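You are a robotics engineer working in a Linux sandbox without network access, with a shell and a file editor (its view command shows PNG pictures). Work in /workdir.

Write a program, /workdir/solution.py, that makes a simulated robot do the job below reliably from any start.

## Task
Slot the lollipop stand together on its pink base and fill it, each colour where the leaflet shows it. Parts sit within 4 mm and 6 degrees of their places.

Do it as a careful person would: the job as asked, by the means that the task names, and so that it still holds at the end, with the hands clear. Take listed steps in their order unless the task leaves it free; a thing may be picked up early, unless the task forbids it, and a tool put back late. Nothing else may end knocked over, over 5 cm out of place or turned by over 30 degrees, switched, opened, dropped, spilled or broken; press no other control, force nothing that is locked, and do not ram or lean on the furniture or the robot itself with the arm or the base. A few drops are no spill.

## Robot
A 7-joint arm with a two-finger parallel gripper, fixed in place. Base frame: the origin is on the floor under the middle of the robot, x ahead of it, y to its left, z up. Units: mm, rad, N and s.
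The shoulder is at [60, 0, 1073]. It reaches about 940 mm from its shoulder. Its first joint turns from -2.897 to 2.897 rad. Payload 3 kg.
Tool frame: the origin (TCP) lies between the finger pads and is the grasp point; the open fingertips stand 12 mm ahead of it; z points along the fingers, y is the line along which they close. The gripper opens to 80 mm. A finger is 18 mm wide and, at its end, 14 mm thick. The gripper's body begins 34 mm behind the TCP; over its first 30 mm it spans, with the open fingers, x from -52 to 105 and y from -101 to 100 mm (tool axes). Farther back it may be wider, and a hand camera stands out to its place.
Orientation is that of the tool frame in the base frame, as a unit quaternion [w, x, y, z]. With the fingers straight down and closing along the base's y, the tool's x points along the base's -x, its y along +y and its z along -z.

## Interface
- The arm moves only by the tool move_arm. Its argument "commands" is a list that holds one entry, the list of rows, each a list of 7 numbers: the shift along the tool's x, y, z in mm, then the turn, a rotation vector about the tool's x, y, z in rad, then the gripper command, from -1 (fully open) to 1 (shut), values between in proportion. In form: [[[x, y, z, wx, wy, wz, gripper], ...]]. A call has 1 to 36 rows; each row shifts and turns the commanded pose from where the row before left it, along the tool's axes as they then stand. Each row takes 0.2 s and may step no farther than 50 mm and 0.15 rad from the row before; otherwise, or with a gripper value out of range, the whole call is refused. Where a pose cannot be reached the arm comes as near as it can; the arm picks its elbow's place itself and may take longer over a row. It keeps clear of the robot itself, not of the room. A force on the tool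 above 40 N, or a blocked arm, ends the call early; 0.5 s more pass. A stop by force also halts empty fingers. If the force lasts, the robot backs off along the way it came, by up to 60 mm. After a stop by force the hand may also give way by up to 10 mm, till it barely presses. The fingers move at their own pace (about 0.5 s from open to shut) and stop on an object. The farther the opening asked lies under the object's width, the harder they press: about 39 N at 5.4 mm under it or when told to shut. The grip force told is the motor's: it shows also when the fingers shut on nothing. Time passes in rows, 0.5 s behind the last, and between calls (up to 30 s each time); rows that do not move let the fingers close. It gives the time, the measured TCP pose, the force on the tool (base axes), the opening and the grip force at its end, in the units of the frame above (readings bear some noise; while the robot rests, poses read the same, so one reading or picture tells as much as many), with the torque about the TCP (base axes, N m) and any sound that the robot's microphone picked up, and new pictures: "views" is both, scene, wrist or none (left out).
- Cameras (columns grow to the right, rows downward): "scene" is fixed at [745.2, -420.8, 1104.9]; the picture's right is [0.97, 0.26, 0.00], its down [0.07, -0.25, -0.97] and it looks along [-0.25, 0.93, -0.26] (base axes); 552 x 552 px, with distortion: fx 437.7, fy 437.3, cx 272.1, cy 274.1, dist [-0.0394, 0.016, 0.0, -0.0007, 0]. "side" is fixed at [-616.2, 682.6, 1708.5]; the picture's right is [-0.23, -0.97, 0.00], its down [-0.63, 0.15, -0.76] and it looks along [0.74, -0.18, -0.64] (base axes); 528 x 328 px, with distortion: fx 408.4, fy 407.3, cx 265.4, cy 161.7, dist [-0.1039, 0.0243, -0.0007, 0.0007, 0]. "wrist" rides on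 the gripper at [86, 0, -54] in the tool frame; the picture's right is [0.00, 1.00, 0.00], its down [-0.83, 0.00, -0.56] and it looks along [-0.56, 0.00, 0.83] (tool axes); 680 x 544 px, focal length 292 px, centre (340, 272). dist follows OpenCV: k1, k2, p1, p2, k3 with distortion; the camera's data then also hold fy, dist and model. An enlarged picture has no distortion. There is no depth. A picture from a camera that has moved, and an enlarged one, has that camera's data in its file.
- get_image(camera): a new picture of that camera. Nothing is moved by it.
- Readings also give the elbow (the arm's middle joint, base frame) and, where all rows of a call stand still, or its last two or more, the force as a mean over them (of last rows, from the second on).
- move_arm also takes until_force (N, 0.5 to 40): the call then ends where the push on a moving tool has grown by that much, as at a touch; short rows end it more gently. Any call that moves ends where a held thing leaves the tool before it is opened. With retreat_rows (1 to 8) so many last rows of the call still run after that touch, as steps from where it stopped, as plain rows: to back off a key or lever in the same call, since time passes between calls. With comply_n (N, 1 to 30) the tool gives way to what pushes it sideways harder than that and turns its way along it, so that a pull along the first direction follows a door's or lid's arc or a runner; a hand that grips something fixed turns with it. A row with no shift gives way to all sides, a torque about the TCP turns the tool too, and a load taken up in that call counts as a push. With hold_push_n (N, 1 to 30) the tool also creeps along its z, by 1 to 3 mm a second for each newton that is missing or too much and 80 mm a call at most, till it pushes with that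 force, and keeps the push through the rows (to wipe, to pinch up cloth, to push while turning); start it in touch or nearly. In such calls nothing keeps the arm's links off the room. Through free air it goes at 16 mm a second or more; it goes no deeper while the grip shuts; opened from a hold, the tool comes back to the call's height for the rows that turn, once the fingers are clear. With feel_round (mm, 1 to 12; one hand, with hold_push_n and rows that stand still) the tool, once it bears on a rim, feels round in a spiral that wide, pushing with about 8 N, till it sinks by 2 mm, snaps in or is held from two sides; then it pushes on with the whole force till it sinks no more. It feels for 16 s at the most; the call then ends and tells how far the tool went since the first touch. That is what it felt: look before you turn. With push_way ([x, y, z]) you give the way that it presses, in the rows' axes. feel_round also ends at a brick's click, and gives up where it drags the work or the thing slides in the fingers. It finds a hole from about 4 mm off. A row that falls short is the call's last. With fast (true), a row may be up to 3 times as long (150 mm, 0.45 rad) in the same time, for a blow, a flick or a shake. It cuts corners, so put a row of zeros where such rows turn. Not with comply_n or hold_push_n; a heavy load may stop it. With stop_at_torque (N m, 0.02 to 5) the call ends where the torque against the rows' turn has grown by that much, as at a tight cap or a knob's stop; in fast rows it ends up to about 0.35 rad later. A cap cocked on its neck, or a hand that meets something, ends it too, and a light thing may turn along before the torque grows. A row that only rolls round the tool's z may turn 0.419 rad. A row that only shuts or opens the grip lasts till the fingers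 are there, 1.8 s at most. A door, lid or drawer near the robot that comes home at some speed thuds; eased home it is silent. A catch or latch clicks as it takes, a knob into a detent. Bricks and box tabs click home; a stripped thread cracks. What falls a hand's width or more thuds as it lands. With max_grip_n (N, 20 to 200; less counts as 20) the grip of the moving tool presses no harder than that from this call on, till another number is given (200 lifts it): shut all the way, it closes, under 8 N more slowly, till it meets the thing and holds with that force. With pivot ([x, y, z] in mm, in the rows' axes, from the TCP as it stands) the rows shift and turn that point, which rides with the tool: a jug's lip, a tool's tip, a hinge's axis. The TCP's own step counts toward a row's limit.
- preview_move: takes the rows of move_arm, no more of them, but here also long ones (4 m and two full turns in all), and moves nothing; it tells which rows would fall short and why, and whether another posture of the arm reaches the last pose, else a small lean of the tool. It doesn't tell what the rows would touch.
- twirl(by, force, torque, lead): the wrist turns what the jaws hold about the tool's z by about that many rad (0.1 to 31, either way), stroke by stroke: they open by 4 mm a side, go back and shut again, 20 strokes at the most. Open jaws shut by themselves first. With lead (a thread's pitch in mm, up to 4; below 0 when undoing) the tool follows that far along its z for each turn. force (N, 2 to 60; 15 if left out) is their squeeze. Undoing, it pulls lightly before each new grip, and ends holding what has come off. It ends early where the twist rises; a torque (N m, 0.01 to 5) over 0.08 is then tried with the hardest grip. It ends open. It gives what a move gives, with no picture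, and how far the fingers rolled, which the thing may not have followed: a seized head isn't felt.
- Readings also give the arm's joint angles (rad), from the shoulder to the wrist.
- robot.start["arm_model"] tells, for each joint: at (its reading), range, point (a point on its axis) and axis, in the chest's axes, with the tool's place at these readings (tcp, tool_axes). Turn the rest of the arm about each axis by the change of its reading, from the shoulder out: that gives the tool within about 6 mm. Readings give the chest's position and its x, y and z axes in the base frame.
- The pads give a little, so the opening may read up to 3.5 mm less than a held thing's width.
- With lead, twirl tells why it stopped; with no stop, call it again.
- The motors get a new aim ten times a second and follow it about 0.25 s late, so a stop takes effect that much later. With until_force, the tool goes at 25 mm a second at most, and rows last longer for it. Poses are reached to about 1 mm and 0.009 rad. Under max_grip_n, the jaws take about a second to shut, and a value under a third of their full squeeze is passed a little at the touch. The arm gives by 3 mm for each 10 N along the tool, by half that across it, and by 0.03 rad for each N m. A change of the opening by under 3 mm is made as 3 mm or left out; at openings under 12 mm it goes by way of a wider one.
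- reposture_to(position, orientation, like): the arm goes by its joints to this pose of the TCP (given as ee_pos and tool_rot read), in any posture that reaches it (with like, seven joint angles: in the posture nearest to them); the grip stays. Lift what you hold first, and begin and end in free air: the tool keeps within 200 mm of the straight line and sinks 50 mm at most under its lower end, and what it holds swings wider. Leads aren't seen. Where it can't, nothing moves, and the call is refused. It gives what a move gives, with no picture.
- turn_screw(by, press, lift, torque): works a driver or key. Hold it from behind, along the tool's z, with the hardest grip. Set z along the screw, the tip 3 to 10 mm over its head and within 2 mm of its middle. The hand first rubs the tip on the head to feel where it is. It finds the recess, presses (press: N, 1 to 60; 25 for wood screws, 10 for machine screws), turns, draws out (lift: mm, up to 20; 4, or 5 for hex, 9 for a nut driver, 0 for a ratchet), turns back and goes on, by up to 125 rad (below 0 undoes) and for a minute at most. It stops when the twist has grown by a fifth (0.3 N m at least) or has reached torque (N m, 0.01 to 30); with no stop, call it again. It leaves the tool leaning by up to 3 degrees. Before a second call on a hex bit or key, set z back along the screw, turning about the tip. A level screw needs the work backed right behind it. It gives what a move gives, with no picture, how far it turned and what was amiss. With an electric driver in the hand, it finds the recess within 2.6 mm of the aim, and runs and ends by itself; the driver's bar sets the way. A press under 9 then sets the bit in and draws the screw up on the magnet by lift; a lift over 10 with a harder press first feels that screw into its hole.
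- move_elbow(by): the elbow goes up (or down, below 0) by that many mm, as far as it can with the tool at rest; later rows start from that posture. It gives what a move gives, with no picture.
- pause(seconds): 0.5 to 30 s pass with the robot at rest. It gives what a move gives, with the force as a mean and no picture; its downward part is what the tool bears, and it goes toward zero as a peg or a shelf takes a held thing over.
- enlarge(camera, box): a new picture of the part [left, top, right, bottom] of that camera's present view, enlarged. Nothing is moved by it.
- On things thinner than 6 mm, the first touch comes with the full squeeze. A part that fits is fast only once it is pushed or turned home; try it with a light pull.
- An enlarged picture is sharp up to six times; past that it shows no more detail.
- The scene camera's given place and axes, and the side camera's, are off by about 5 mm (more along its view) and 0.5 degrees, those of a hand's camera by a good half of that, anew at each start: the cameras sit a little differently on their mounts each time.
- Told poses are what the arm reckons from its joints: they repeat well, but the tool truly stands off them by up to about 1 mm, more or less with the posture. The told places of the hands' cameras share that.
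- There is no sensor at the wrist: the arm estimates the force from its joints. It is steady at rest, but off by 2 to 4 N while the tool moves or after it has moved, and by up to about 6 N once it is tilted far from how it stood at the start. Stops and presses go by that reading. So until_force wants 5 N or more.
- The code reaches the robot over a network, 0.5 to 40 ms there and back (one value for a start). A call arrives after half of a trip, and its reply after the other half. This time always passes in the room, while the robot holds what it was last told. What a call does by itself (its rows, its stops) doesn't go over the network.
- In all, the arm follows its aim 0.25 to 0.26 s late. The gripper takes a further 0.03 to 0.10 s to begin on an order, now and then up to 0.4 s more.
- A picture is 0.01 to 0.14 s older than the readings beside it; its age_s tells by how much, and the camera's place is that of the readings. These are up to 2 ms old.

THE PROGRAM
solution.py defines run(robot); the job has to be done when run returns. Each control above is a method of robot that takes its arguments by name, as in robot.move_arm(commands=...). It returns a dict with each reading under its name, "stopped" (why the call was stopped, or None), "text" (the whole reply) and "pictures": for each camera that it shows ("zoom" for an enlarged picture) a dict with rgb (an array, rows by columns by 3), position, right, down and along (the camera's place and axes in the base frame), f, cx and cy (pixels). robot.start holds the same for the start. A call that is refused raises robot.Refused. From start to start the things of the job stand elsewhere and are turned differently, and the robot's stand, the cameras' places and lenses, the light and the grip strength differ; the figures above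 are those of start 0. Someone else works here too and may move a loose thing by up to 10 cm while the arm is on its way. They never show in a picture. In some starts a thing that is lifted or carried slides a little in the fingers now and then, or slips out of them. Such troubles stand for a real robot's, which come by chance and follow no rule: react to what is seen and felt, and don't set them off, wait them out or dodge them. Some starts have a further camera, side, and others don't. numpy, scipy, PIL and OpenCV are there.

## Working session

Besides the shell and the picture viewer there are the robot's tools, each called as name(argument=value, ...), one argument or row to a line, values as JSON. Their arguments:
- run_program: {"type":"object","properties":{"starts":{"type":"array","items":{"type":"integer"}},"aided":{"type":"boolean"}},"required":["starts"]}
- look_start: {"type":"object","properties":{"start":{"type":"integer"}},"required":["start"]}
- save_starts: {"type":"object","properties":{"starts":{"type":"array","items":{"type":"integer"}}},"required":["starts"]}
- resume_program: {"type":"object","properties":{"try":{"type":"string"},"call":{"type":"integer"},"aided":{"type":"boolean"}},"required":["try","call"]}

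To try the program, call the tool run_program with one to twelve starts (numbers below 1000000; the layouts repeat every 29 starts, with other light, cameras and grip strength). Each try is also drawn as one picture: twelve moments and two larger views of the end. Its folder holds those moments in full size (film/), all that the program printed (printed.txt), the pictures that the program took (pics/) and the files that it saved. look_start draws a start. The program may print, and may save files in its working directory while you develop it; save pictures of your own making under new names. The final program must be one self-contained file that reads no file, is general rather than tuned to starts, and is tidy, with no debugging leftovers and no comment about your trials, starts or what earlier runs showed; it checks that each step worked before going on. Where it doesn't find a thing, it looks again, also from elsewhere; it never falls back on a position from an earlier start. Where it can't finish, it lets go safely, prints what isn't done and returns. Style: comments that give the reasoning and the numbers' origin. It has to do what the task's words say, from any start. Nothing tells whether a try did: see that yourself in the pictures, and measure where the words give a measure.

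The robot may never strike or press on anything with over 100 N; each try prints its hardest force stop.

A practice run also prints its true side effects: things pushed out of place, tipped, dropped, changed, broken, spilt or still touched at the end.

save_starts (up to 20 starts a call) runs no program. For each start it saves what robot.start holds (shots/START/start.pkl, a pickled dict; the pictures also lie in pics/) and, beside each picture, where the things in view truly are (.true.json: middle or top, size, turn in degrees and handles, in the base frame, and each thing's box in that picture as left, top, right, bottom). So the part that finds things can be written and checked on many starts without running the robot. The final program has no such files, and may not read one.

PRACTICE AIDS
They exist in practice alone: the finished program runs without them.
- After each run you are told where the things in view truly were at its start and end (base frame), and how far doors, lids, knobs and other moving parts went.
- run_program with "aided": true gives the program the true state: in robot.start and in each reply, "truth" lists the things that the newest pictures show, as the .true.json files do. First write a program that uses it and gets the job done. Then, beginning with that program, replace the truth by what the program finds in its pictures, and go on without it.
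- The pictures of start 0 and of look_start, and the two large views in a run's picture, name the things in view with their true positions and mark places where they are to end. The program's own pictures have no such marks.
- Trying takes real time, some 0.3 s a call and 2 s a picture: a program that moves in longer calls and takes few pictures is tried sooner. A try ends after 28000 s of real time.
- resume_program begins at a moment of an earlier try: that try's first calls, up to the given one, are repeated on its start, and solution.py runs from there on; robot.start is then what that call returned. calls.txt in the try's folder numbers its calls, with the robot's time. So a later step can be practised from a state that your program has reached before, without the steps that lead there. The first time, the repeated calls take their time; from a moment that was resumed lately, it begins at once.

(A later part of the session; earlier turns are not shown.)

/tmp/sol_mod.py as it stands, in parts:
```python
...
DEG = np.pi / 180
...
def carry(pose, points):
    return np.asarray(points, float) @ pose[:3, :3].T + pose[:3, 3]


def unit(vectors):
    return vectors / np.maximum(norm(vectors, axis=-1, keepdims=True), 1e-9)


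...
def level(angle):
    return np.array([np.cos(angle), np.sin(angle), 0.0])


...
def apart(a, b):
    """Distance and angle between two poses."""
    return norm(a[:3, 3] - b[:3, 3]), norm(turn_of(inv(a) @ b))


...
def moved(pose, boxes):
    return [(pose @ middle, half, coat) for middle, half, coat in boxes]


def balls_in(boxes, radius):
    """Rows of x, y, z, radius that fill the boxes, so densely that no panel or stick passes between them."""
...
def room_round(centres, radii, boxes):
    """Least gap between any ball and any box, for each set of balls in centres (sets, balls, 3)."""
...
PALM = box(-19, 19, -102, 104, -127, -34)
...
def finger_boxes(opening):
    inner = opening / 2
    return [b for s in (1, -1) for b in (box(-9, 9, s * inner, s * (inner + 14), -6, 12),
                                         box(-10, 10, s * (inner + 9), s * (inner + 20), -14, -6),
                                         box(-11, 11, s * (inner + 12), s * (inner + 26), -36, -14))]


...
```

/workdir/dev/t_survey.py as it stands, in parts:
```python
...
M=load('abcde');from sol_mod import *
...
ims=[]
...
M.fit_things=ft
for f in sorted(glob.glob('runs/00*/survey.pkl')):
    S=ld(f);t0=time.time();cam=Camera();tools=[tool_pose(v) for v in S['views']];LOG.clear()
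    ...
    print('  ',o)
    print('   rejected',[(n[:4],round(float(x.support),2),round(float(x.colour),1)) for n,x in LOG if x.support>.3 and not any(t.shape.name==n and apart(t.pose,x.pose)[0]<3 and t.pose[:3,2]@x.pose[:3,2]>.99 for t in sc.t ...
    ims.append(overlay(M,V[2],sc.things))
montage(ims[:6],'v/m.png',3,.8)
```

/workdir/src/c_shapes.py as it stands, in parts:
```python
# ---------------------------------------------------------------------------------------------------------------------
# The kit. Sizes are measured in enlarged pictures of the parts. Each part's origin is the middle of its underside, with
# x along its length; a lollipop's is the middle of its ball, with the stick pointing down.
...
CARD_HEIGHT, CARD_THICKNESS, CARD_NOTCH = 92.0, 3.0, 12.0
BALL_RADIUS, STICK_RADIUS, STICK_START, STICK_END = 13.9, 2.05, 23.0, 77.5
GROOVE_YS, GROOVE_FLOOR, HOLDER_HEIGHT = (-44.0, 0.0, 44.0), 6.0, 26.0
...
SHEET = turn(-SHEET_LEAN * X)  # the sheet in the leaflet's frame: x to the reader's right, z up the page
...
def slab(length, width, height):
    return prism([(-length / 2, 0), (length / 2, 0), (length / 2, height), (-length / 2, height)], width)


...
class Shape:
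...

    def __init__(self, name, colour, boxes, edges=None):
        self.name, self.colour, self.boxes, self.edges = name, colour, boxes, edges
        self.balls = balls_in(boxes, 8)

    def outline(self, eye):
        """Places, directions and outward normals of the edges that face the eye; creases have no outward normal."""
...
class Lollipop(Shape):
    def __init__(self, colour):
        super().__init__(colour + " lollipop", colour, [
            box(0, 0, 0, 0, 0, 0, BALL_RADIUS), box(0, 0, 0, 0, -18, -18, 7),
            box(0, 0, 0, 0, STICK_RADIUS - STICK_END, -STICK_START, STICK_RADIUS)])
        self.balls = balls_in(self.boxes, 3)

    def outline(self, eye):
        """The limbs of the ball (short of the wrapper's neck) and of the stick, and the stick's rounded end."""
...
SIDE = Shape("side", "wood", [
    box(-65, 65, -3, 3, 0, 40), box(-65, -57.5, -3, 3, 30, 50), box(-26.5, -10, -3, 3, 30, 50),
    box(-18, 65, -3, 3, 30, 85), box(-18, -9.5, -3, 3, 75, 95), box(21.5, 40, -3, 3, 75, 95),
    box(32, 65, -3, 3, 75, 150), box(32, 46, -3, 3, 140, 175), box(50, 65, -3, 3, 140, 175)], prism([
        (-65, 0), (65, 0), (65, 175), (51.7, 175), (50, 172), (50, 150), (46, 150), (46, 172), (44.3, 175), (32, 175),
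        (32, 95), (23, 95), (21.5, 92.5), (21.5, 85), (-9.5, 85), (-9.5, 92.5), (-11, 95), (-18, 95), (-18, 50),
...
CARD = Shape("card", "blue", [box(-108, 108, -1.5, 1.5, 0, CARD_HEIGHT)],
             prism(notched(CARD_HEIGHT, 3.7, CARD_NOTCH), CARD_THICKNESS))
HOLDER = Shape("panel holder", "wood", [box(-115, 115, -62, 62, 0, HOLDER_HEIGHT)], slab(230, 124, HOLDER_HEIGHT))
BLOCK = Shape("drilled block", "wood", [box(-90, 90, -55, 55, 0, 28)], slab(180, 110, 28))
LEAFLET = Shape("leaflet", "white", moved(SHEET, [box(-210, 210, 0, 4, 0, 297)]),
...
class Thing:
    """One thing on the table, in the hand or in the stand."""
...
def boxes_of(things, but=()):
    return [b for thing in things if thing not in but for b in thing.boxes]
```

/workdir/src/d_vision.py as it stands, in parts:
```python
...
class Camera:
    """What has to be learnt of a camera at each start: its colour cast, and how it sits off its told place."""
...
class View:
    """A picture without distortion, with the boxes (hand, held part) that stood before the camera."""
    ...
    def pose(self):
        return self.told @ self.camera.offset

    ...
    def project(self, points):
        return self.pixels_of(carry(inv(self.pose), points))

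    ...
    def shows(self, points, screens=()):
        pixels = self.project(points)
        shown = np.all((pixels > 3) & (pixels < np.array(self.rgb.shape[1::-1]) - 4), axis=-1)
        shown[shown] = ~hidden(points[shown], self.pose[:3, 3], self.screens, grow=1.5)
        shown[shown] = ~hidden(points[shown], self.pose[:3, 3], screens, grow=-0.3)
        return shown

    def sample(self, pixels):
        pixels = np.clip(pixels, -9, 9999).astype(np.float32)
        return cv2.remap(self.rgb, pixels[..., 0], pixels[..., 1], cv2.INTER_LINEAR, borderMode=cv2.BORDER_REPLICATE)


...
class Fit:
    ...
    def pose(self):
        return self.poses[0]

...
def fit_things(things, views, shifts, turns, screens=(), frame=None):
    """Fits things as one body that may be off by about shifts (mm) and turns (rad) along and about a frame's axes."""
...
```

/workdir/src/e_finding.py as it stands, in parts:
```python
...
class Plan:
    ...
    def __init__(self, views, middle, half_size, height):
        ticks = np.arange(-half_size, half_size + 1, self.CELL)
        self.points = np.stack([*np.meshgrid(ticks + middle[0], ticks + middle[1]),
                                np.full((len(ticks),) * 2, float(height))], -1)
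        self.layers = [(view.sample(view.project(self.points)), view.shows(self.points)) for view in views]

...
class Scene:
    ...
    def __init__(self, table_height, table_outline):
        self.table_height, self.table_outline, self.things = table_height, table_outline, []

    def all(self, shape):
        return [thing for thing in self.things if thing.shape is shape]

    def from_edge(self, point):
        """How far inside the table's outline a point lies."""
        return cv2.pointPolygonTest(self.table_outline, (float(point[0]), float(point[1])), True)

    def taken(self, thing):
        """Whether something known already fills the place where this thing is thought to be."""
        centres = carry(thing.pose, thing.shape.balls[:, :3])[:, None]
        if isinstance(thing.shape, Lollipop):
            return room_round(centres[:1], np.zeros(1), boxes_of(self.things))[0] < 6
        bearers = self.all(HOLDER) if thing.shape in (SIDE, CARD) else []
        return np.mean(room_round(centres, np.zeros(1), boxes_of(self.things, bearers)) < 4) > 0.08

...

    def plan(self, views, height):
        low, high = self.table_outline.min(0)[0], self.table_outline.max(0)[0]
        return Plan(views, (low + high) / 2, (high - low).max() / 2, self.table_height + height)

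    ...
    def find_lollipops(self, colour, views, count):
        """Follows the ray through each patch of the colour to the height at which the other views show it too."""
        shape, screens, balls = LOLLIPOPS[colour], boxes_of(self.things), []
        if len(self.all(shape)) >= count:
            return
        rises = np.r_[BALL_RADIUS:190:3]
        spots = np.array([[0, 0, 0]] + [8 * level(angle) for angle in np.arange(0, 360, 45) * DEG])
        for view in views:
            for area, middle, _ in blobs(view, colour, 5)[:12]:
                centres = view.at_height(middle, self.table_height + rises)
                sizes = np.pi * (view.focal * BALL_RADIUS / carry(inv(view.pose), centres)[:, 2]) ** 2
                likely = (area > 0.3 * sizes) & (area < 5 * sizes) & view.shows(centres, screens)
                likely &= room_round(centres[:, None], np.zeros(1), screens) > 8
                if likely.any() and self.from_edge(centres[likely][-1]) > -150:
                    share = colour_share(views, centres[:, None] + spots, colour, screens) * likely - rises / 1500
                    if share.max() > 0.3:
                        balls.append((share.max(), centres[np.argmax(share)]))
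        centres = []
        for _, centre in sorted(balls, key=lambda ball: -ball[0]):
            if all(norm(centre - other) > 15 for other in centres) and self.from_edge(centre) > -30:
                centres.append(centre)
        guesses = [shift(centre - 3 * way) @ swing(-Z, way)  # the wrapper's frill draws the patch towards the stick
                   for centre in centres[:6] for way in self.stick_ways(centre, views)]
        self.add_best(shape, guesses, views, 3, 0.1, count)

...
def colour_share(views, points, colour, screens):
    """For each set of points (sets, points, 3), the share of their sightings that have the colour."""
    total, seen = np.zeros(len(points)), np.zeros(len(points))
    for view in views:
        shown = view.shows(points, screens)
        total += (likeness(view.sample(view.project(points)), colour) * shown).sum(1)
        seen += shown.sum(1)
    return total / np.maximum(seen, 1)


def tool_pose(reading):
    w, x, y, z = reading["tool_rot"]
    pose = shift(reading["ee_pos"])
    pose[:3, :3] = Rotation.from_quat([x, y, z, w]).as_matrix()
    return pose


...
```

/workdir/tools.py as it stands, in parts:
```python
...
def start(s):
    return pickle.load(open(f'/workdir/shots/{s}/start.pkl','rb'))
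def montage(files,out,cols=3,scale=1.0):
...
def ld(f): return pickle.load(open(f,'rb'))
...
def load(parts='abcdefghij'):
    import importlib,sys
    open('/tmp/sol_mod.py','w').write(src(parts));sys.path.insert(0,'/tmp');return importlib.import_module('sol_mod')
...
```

```bash
cd /workdir; python3 - <<'E'
p='src/e_finding.py';s=open(p).read()
a=s.index("    def taken(self, thing):");b=s.index("    def plan(self, views, height):")
s=s[:a]+'''    def possible(self, thing):
        """Whether a thing can be there: over the table, not inside another, and, if a lollipop, not afloat."""
        bearers = self.all(HOLDER) if thing.shape in (SIDE, CARD) else []
        centres = carry(thing.pose, thing.shape.balls[:, :3])
        gaps = room_round(centres[:, None], np.zeros(1), boxes_of(self.things, bearers))
        if self.from_edge(thing.pose[:3, 3]) < -30:
            return False
        if isinstance(thing.shape, Lollipop):
            lies = min(gaps[0], centres[0, 2] - self.table_height) < BALL_RADIUS + 9
            return gaps[0] > 6 and (lies or (thing.pose[2, 2] > 0.3 and gaps.min() < 5))
        return np.mean(gaps < 4) < 0.08

    def add_best(self, shape, guesses, views, shifts, turns, count):
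        """Fits the shape from each guess, and adds the best fits until there are count things of this shape."""
        screens, scored = boxes_of(self.things), []
        for guess in guesses:
            fit = self.possible(Thing(shape, guess)) and fit_things([Thing(shape, guess)], views, shifts, turns, screens)
            if fit and fit.good:
                filled = colour_share(views, carry(fit.pose, shape.inside)[None], shape.colour, screens)[0]
                scored += [(fit.support + filled, fit)] if filled > shape.least_fill else []
        for _, fit in sorted(scored, key=lambda entry: -entry[0]):
            if len(self.all(shape)) < count and self.possible(Thing(shape, fit.pose)):
                again = fit_things([Thing(shape, fit.pose)], views, shifts, turns, boxes_of(self.things))
                self.things.append(Thing(shape, max(fit, again, key=lambda fit: fit.support).pose))
        DBG.append((shape.name,[(round(float(f.support),2),round(float(a-f.support),2),min(apart(t.pose,f.pose)[0] for t in self.things)<8) for a,f in scored]))

'''+s[b:]
s=s.replace("    return total / np.maximum(seen, 1)\n\n\ndef tool_pose","    return total / (seen + 0.5 * points.shape[1])  # a glimpse of a few points proves little\n\n\ndef tool_pose")
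s=s.replace("""        spots = np.array([[0, 0, 0]] + [8 * level(angle) for angle in np.arange(0, 360, 45) * DEG])
""","").replace("centres[:, None] + spots","centres[:, None] + shape.inside")
s+="DBG=[]\n"
open(p,'w').write(s)
p='src/c_shapes.py';s=open(p).read()
s=s.replace("""        self.balls = balls_in(boxes, 8)
""","""        self.balls = balls_in(boxes, 8)
        self.inside, self.least_fill = self.balls[::1 + len(self.balls) // 150, :3], 0.05
""")
s=s.replace("""        self.balls = balls_in(self.boxes, 3)
""","""        self.balls = balls_in(self.boxes, 3)
        self.inside = 9 * unit(np.array(list(itertools.product((-1, 0, 1), repeat=3))))
""")
open(p,'w').write(s)
p='dev/t_survey.py';s=open(p).read()
a=s.index("    print('   rejected'");b=s.index("    ims.append")
s=s[:a]+"    print('   ',' '.join(n[:4]+':'+','.join(f'{a}/{b}'+('' if c else 'X') for a,b,c in l) for n,l in M.DBG));M.DBG.clear()\n"+s[b:]
open(p,'w').write(s)
E
python3 dev/t_survey.py 2>&1 | sed 's/([0-9.,]*)//g'
```

```text
runs/008_start0/survey.pkl [1.   1.08 1.11] 747.0 table 740.9 [2.77 0.84 6.35] [-2.08  1.62 -6.4 ] sup 0.81 15 t 24.6
    base 1.4 leaf -1.0 pane 1.6 dril 1.3 card 1.4 side 2.0 side 2.2 rail 0.9 rail 0.9 red  2.5 red  2.0 yell 2.1 yell 2.0 gree 2.3 gree 1.7
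    leaf:0.97/0.67 pane:0.81/0.42 dril:0.96/0.93 card:0.78/0.34 side:0.89/0.84,0.88/0.73 rail:0.78/0.93,0.85/0.92 red :0.7/0.83,0.72/0.8,0.7/0.78,0.58/0.44X,0.48/0.42X,0.53/0.37X yell:0.96/0.82,0.71/0.81,0.43/0.36X gree:0.76/0.84,0.79/0.8
runs/009_start11/survey.pkl [1.   1.29 1.53] 753.0 table 742.0 [-0.61 -1.33 -1.69] [4.62 0.24 0.73] sup 0.86 15 t 19.6
    base 2.0 leaf -1.0 pane 1.7 dril 1.2 card 2.7 side 2.8 side 2.8 rail 2.4 rail 2.1 red  2.7 red  3.1 yell 2.9 yell 3.1 gree 2.6 gree 2.7
    leaf:0.97/0.69 pane:0.81/0.42 dril:0.99/0.93 card:0.81/0.32 side:0.8/0.86,0.91/0.75 rail:0.83/0.92,0.78/0.88 red :0.85/0.86,0.87/0.87,0.86/0.79,0.53/0.45X,0.73/0.43X,0.69/0.42X yell:0.94/0.74,0.94/0.73,0.89/0.76 gree:0.81/0.74,0.9/0.75
runs/009_start12/survey.pkl [1.   1.02 1.1 ] 750.0 table 741.8 [-1.06  1.62  2.58] [ 1.15  0.39 -2.  ] sup 0.86 15 t 18.5
    base 1.8 leaf -1.0 pane 1.6 dril 0.9 card 2.3 side 4.6 side 3.5 rail 1.6 rail 1.7 red  3.4 red  2.5 yell 2.3 yell 3.6 gree 2.4 gree 2.4
    leaf:0.96/0.64,0.57/0.48X pane:0.81/0.43 dril:0.9/0.92 card:0.8/0.33 side:0.84/0.87,0.9/0.74 rail:0.7/0.92,0.74/0.92,0.43/0.34X red :0.76/0.92,0.82/0.86,0.78/0.86,0.63/0.3X,0.58/0.39X,0.42/0.42X,0.48/0.54X,0.55/0.34X,0.45/0.26X yell:0.71/0.75,0.79/0.7 gree:0.78/0.84,0.5/0.84,0.73/0.77,0.55/0.78
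runs/009_start18/survey.pkl [1.   1.05 1.1 ] 749.0 table 741.7 [-0.9  -0.37  0.1 ] [-0.75 -0.32 -3.08] sup 0.89 15 t 16.3
    base 2.3 leaf 6.1 pane 1.8 dril 1.1 card 2.4 side 2.6 side 2.6 rail 2.0 rail 2.2 red  2.4 red  2.5 yell 2.7 yell 3.0 gree 2.6 gree 2.0
    leaf:1.0/0.63 pane:0.83/0.62,0.48/0.63X dril:0.92/0.93 card:0.71/0.27 side:0.85/0.86,0.95/0.84 rail:0.84/0.88,0.95/0.91,0.55/0.81X red :0.82/0.9,0.89/0.88,0.88/0.88,0.56/0.26X,0.52/0.32X,0.64/0.27X yell:0.91/0.86,0.69/0.86,0.97/0.85 gree:0.92/0.85,0.82/0.77,0.43/0.82
runs/009_start23/survey.pkl [1.   1.06 1.25] 757.0 table 741.0 [-0.26 -2.53  3.72] [ 4.7   2.7  -1.21] sup 0.80 15 t 14.4
    base 1.1 leaf 6.2 pane 1.1 dril 0.7 card 0.3 side 1.4 side 1.4 rail 1.0 rail 0.7 red  2.8 red  2.2 yell 2.5 yell 2.2 gree 3.7 gree 1.7
    leaf:0.98/0.68,0.42/0.7X pane:0.9/0.78 dril:0.93/0.92 card:0.87/0.22 side:0.91/0.86,0.92/0.89 rail:0.8/0.9,0.85/0.93 red :0.87/0.84,0.67/0.7,0.62/0.27X,0.62/0.31X,0.44/0.33X yell:0.8/0.72,0.87/0.54,0.89/0.55 gree:0.92/0.83,0.75/0.77,0.56/0.76
runs/009_start24/survey.pkl [1.   1.   1.07] 740.0 table 739.6 [ 4.2   1.15 -2.51] [-0.51 -4.26 -0.61] sup 0.84 15 t 17.0
    base 0.5 leaf 6.6 pane 1.2 dril 0.9 card 1.2 side 0.6 side 0.5 rail 1.3 rail 0.4 red  1.8 red  1.9 yell 1.5 yell 1.1 gree 2.2 gree 0.5
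    leaf:0.97/0.65 pane:0.85/0.74 dril:0.97/0.93 card:0.91/0.21 side:0.95/0.87,0.95/0.85 rail:0.78/0.92,0.94/0.87 red :0.77/0.81,0.8/0.79,0.54/0.8,0.54/0.35X,0.55/0.39X,0.47/0.38X yell:0.86/0.82,0.94/0.81 gree:0.81/0.88,0.84/0.76,0.85/0.76
runs/009_start4/survey.pkl [1.05 1.   1.  ] 746.0 table 739.7 [-2.17  1.25 -4.29] [ 3.15 -4.23  0.27] sup 0.81 14 t 14.4
    base 0.9 leaf 5.7 pane 1.1 dril 1.6 card 2.2 side 2.1 side 1.9 rail 1.2 rail 2.1 red  1.2 red  1.9 yell 0.9 gree 1.0 gree 2.0
    leaf:0.96/0.68 pane:0.81/0.61 dril:0.92/0.93 card:0.69/0.2 side:0.89/0.85,0.92/0.84 rail:0.91/0.92,0.87/0.87 red :0.82/0.89,0.82/0.89,0.72/0.8,0.64/0.37X,0.55/0.49X,0.42/0.4X yell:0.78/0.78,0.51/0.78 gree:0.88/0.84,0.82/0.74,0.43/0.77
runs/009_start6/survey.pkl [1.   1.01 1.03] 748.0 table 740.5 [ 2.37 -0.69 -1.66] [-0.27 -6.35 -1.54] sup 0.78 15 t 17.2
    base 1.1 leaf -1.0 pane 0.7 dril 0.2 card 1.2 side 1.3 side 1.1 rail 0.6 rail 0.3 red  2.3 red  1.8 yell 1.9 yell 2.1 gree 2.0 gree 2.4
    leaf:0.99/0.64 pane:0.84/0.43 dril:0.86/0.93 card:0.85/0.39 side:0.84/0.86,0.92/0.8 rail:0.97/0.9,0.97/0.92,0.78/0.12X red :0.83/0.88,0.72/0.9,0.83/0.86,0.7/0.3X,0.73/0.3X,0.48/0.34X yell:0.97/0.84,0.83/0.8,0.47/0.8 gree:0.8/0.88,0.85/0.68
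runs/009_start7/survey.pkl [1.   1.02 1.05] 742.0 table 741.0 [ 3.2   3.1  -0.55] [-7.28 -0.09  0.59] sup 0.86 15 t 15.3
    base 2.0 leaf -1.0 pane 2.4 dril 1.4 card 1.5 side 2.5 side 2.2 rail 1.8 rail 1.9 red  2.2 red  2.3 yell 2.0 yell 3.8 gree 2.7 gree 2.1
    leaf:0.98/0.63,0.8/0.27X pane:0.84/0.78 dril:0.97/0.92 card:0.93/0.13 side:0.93/0.89,0.9/0.88 rail:0.73/0.91,0.8/0.92 red :0.88/0.74,0.87/0.79,0.42/0.79,0.63/0.4X,0.57/0.41X,0.52/0.31X,0.49/0.31X yell:0.87/0.87,0.98/0.87 gree:0.77/0.82,0.75/0.82,0.77/0.73,0.78/0.72
```

```bash
cd /workdir; python3 - <<'E'
p='src/e_finding.py';s=open(p).read()
s=s.replace('''    def possible(self, thing):
''','''    def possible(self, thing, leeway=0):
''')
s=s.replace('''< BALL_RADIUS + 9
            return gaps[0] > 6 and (lies or (thing.pose[2, 2] > 0.3 and gaps.min() < 5))''','''< BALL_RADIUS + 9 + leeway
            return gaps[0] > 6 and (lies or (thing.pose[2, 2] > 0.3 and gaps.min() < 5 + leeway))''')
s=s.replace('''            fit = self.possible(Thing(shape, guess)) and fit_things([Thing(shape, guess)], views, shifts, turns, screens)
            if fit and fit.good:
                filled = colour_share(views, carry(fit.pose, shape.inside)[None], shape.colour, screens)[0]
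                scored += [(fit.support + filled, fit)] if filled > shape.least_fill else []
        for _, fit in sorted(scored, key=lambda entry: -entry[0]):
            if len(self.all(shape)) < count and self.possible(Thing(shape, fit.pose)):
''','''            if self.possible(Thing(shape, guess), leeway=15):
                fit = fit_things([Thing(shape, guess)], views, shifts, turns, screens)
                filled = colour_share(views, carry(fit.pose, shape.inside)[None], shape.colour, screens)[0]
                scored += [(fit.support + filled, fit)] if fit.good else []
        for score, fit in sorted(scored, key=lambda entry: -entry[0]):
            if score > shape.least_score and len(self.all(shape)) < count and self.possible(Thing(shape, fit.pose)):
''')
a=s.index("        DBG.append");s=s[:a]+s[s.index("\n",a)+1:];s=s.replace("DBG=[]\n","")
open(p,'w').write(s)
p='src/c_shapes.py';s=open(p).read()
s=s.replace('''    def __init__(self, name, colour, boxes, edges=None):
        self.name, self.colour, self.boxes, self.edges = name, colour, boxes, edges
        self.balls = balls_in(boxes, 8)
        self.inside, self.least_fill = self.balls[::1 + len(self.balls) // 150, :3], 0.05
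''','''    def __init__(self, name, colour, boxes, edges=None, least_score=1.2):
        self.name, self.colour, self.boxes, self.edges = name, colour, boxes, edges
        self.balls = balls_in(boxes, 8)
        self.inside = self.balls[::1 + len(self.balls) // 150, :3]
        self.least_score = least_score  # share of the edges seen plus share of the inside that has the colour
''')
s=s.replace("CARD_NOTCH), CARD_THICKNESS))","CARD_NOTCH), CARD_THICKNESS), 0.65)")
s=s.replace('''HOLDER_HEIGHT)], slab(230, 124, HOLDER_HEIGHT))''','''HOLDER_HEIGHT)],
               slab(230, 124, HOLDER_HEIGHT), 0.9)''')
open(p,'w').write(s)
p='dev/t_survey.py';s=open(p).read()
a=s.index("    print('   ',' '.join");b=s.index("    ims.append")
s=s[:a]+"    pickle.dump(dict(gains=cam.gains,offset=cam.offset,h=sc.table_height,outline=sc.table_outline,things=[(t.shape.name,t.pose) for t in sc.things]),open(f.replace('survey.pkl','found.pkl'),'wb'))\n"+s[b:]
open(p,'w').write(s)
E
python3 dev/t_survey.py 2>&1 | sed 's/([0-9.,]*)//g' | cut -c1-200
cat > /tmp/a.py <<'E'
import sys,time;sys.path.insert(0,'/workdir')
from tools import *
M=load('abcde');from sol_mod import *
ims=[]
for f in sorted(glob.glob('runs/00*/survey.pkl')):
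    S=ld(f);F=ld(f.replace('survey.pkl','found.pkl'));cam=Camera();cam.gains,cam.offset=F['gains'],F['offset'];tools=[tool_pose(v) for v in S['views']]
    V=[View(v['pictures']['wrist'],cam,moved(T,[PALM]+finger_boxes(80))) for v,T in zip(S['views'],tools)]
    L=dict(F['things'])['leaflet']@SHEET
    x,z=np.meshgrid(np.arange(90,210,1/3),np.arange(140,0,-1/3));P=carry(L,np.stack([x,0*x,z],-1))
    v=max(V,key=lambda v:v.shows(P[::10,::10]).mean()**4/norm(v.pose[:3,3]-P[200,200]))
    im=np.uint8(v.sample(v.project(P))[...,::-1]*255).copy()
    for k in range(100,210,20): cv2.putText(im,str(k),((k-90)*3-10,10),0,.35,(255,0,0));cv2.line(im,((k-90)*3,12),((k-90)*3,20),(255,0,0))
    for k in range(20,140,20): cv2.putText(im,str(k),(0,(140-k)*3+3),0,.35,(255,0,0))
    ims.append(im)
montage(ims,'v/m.png',5)
E
python3 /tmp/a.py
```

```text
runs/008_start0/survey.pkl [1.   1.08 1.11] 747.0 table 740.9 [2.77 0.84 6.35] [-2.08  1.62 -6.4 ] sup 0.81 15 t 15.4
    base 1.4 leaf -1.0 pane 1.6 dril 1.3 card 1.4 side 2.0 side 2.2 rail 0.9 rail 0.9 red  2.5 red  2.0 yell 2.1 yell 2.0 gree 2.3 gree 1.7
runs/009_start11/survey.pkl [1.   1.29 1.53] 753.0 table 742.0 [-0.61 -1.33 -1.69] [4.62 0.24 0.73] sup 0.86 15 t 16.6
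    base 2.0 leaf -1.0 pane 1.7 dril 1.2 card 2.7 side 2.8 side 2.8 rail 2.4 rail 2.1 red  2.7 red  3.1 yell 2.9 yell 3.1 gree 2.6 gree 2.7
runs/009_start12/survey.pkl [1.   1.02 1.1 ] 750.0 table 741.8 [-1.06  1.62  2.58] [ 1.15  0.39 -2.  ] sup 0.86 15 t 20.4
    base 1.8 leaf -1.0 pane 1.6 dril 0.9 card 2.3 side 4.6 side 3.5 rail 1.6 rail 1.7 red  3.4 red  2.5 yell 2.3 yell 3.6 gree 2.4 gree 2.4
runs/009_start18/survey.pkl [1.   1.05 1.1 ] 749.0 table 741.7 [-0.9  -0.37  0.1 ] [-0.75 -0.32 -3.08] sup 0.89 15 t 15.2
    base 2.3 leaf 6.1 pane 1.8 dril 1.1 card 2.4 side 2.6 side 2.6 rail 2.0 rail 2.2 red  2.4 red  2.5 yell 2.7 yell 3.0 gree 2.6 gree 2.0
runs/009_start23/survey.pkl [1.   1.06 1.25] 757.0 table 741.0 [-0.26 -2.53  3.72] [ 4.7   2.7  -1.21] sup 0.80 15 t 16.0
    base 1.1 leaf 6.2 pane 1.1 dril 0.7 card 0.3 side 1.4 side 1.4 rail 1.0 rail 0.7 red  2.8 red  2.2 yell 2.5 yell 2.2 gree 3.7 gree 1.7
runs/009_start24/survey.pkl [1.   1.   1.07] 740.0 table 739.6 [ 4.2   1.15 -2.51] [-0.51 -4.26 -0.61] sup 0.84 15 t 18.8
    base 0.5 leaf 6.6 pane 1.2 dril 0.9 card 1.2 side 0.6 side 0.5 rail 1.3 rail 0.4 red  1.8 red  1.9 yell 1.5 yell 1.1 gree 2.2 gree 0.5
runs/009_start4/survey.pkl [1.05 1.   1.  ] 746.0 table 739.7 [-2.17  1.25 -4.29] [ 3.15 -4.23  0.27] sup 0.81 15 t 16.0
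    base 0.9 leaf 5.7 pane 1.1 dril 1.6 card 2.2 side 2.1 side 1.9 rail 1.2 rail 2.1 red  1.2 red  1.9 yell 0.7 yell 0.9 gree 1.0 gree 2.0
runs/009_start6/survey.pkl [1.   1.01 1.03] 748.0 table 740.5 [ 2.37 -0.69 -1.66] [-0.27 -6.35 -1.54] sup 0.78 15 t 17.5
    base 1.1 leaf -1.0 pane 0.7 dril 0.2 card 1.2 side 1.3 side 1.1 rail 0.6 rail 0.3 red  2.3 red  1.8 yell 1.9 yell 2.1 gree 2.0 gree 2.4
runs/009_start7/survey.pkl [1.   1.02 1.05] 742.0 table 741.0 [ 3.2   3.1  -0.55] [-7.28 -0.09  0.59] sup 0.86 15 t 17.2
    base 2.0 leaf -1.0 pane 2.4 dril 1.4 card 1.5 side 2.5 side 2.2 rail 1.8 rail 1.9 red  2.2 red  2.3 yell 2.0 yell 3.8 gree 2.7 gree 2.1
```

View /workdir/v/m.png

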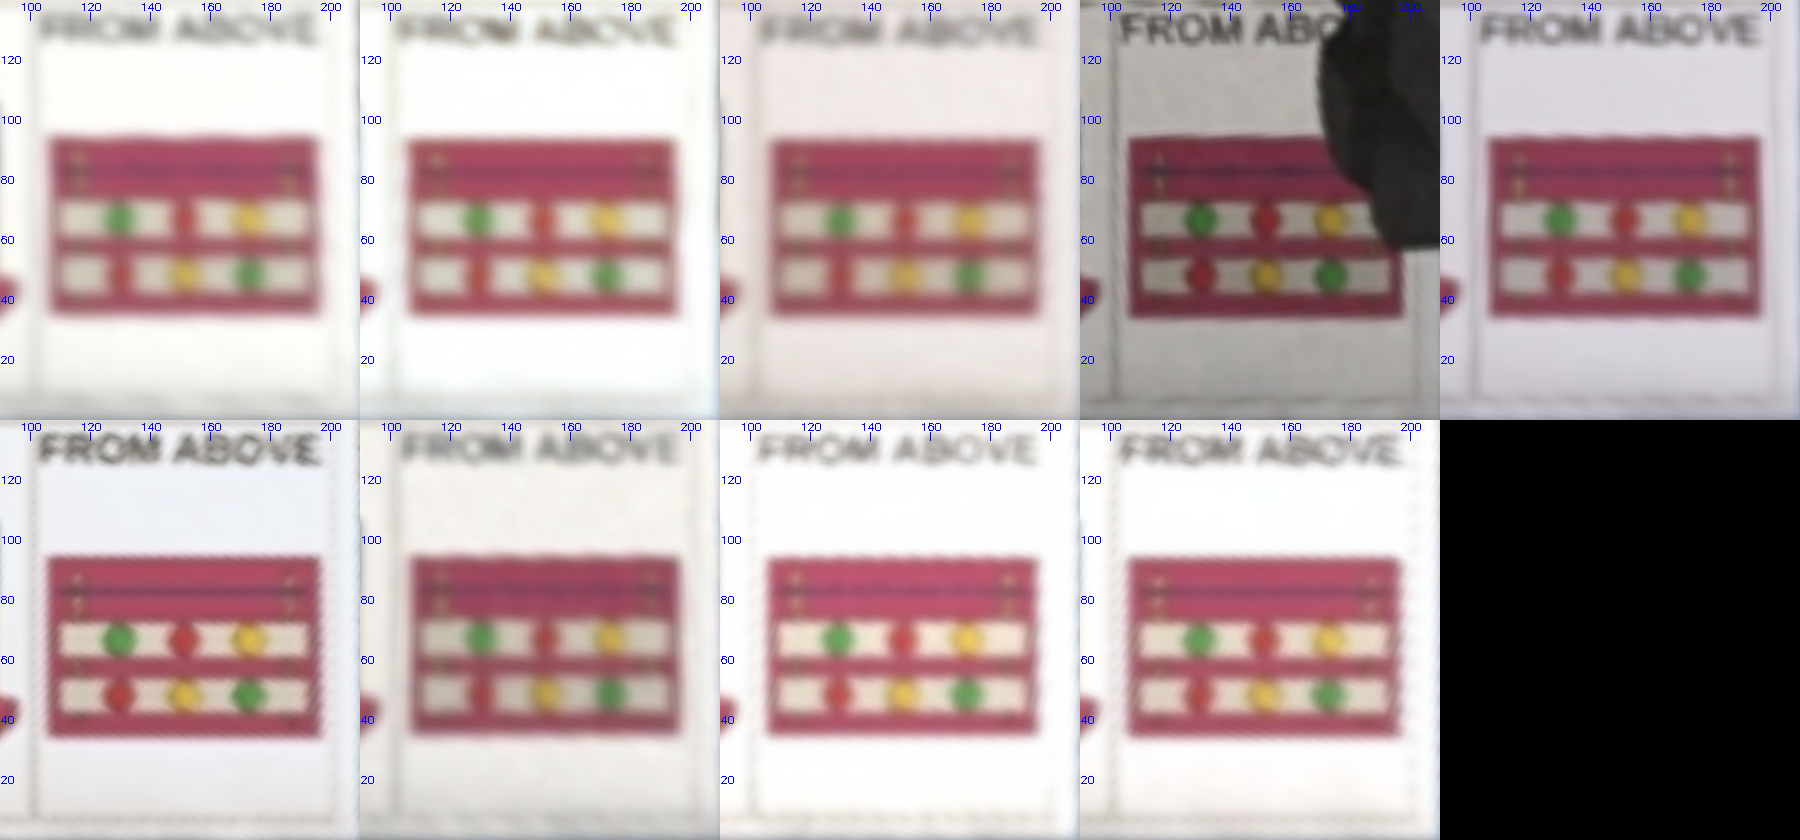

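```bash
cd /workdir; python3 - <<'E'
from tools import *
import numpy as np
print(np.array([start(s)['ee_pos'] for s in range(29)]).round().T)
print(start(0)['arm_model']['range'])
S=ld('runs/009_start4/survey.pkl');print({k:v for k,v in S['views'][0].items() if k not in('pictures','truth')})
E
tail -30 runs/007_start5/printed.txt | cut -c1-250; head -30 runs/009_start4/calls.txt | cut -c1-200
```

```text
[[ 432.  430.  483.  294.  466.  508.  432.  401.   83.  231.  357.  161.
   460.  423.  413.  425.   22.  238.  474.  127.  371.  406.  270.  138.
   495.  289.  473.  437.  210.]
 [ 114.  156.   50.  386.  106.   38.   59.  229.  500.  399.  314.  406.
   153.  177.  378.  365.  406.  406.  281.  382.  362.  271.  336.  407.
    72.  354.  260.    2.  444.]
 [1045. 1038. 1002. 1016. 1022.  987. 1074. 1024. 1008. 1072. 1069. 1060.
  1016. 1017.  983.  994. 1060.  996.  987. 1010. 1016. 1008. 1017. 1054.
  1058. 1014. 1001. 1027. 1020.]]
[[-2.86234, 2.86234], [-1.72788, 1.72788], [-2.86234, 2.86234], [0.10472, 3.03687], [-2.86234, 2.86234], [-0.57596, 3.12414], [-3.64774, 2.07694]]
{'stopped': None, 'text': 'time_s: 1.5\nee_pos: [534.9, 71.1, 1120.2]\ntool_rot: [-0.048, -0.074, 0.996, -0.004]\nforce: [-0.9, 1.0, 0.4]\nft_torque: [-0.23, -0.13, -0.05]\nopening: 80.0\ngrip_force: 0.0\njoint angles: [0.093, -0.18, 0.054, 2.126, 0.009, 1.292, -0.007]\nelbow: [84.0, 6.9, 1398.9]\nchest position: [-0.1, -0.0, 1072.9]\nchest axes: [[1.0, 0.0, 0.0], [0.0, 1.0, 0.0], [0.0, 0.0, 1.0]]', 'time_s': 1.5, 'ee_pos': [534.9, 71.1, 1120.2], 'tool_rot': [-0.048, -0.074, 0.996, -0.004], 'force': [-0.9, 1.0, 0.4], 'ft_torque': [-0.23, -0.13, -0.05], 'opening': 80.0, 'grip_force': 0.0, 'joint angles': [0.093, -0.18, 0.054, 2.126, 0.009, 1.292, -0.007], 'elbow': [84.0, 6.9, 1398.9], 'chest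 position': [-0.1, -0.0, 1072.9], 'chest axes': [[1.0, 0.0, 0.0], [0.0, 1.0, 0.0], [0.0, 0.0, 1.0]]}
grip 32.7 28.1
go [649.13  333.563 933.3  ] err [ 0.17  -0.563  0.1  ] [-0.003 -0.003 -0.002] F [-0.4, -2.2, -0.4] 32.7 28.0 None None
go [649.13  333.563 904.3  ] err [ 0.27  -0.063  9.1  ] [-0.005 -0.002 -0.002] F [-0.5, -2.6, 2.4] 32.7 28.1 stopped in row 15: the force on the tool changed by as much as was asked; the commanded pose now lies on the row's line, as far along as the 
grip 32.7 28.5
go [529.471 473.168 933.5  ] err [-0.171 -0.268  0.5  ] [0.004 0.    0.007] F [0.0, -1.2, -0.3] 32.7 28.1 None None
go [529.471 473.168 904.5  ] err [0.729 0.132 9.6  ] [ 0.007  0.001 -0.002] F [-0.6, -1.8, 0.8] 32.7 27.7 stopped in row 15: the force on the tool changed by as much as was asked; the commanded pose now lies on the row's line, as far along as the too
grip 29.7 27.7
go [557.818 375.802 865.   ] err [-0.718 -0.502 -1.3  ] [-0.003  0.003 -0.002] F [0.2, 0.2, -1.6] 29.7 27.8 None None
go [557.818 375.802 839.   ] err [-0.318 -0.102  1.2  ] [0.006 0.008 0.003] F [-1.7, 0.2, 4.8] 29.7 27.9 None None
grip 29.7 28.6
go [520.977 345.286 820.2  ] err [-1.177 -0.986 -0.3  ] [-0.002  0.001  0.003] F [-0.7, -1.6, -1.2] 29.7 28.0 None None
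go [520.977 345.286 794.2  ] err [-0.477 -0.786  8.7  ] [-0.009 -0.005  0.003] F [-1.5, -1.5, 2.1] 29.7 27.6 stopped in row 11: the force on the tool changed by as much as was asked; the commanded pose now lies on the row's line, as far along as the 
grip 2.7 27.7
go [ 587.496  404.306 1010.8  ] err [ 1.804 -1.206 -0.4  ] [ 0.006  0.004 -0.004] F [-0.1, -1.2, -1.7] 2.7 27.4 None None
go [587.496 404.306 961.8  ] err [ 1.504 -0.706 23.9  ] [ 0.007  0.006 -0.004] F [-1.3, -1.1, 1.0] 2.7 28.1 stopped in row 16: the force on the tool changed by as much as was asked; the commanded pose now lies on the row's line, as far along as the t
grip 25.5 29.0
1 1.5 s reposture_to
2 1.5 s get_image
3 2.8 s reposture_to
4 2.8 s get_image
5 4.2 s reposture_to
6 4.2 s get_image
7 6.4 s reposture_to
8 6.4 s get_image
9 9.9 s reposture_to
10 9.9 s get_image
11 14.5 s reposture_to
12 14.5 s get_image
13 17.2 s reposture_to
14 17.2 s get_image
```

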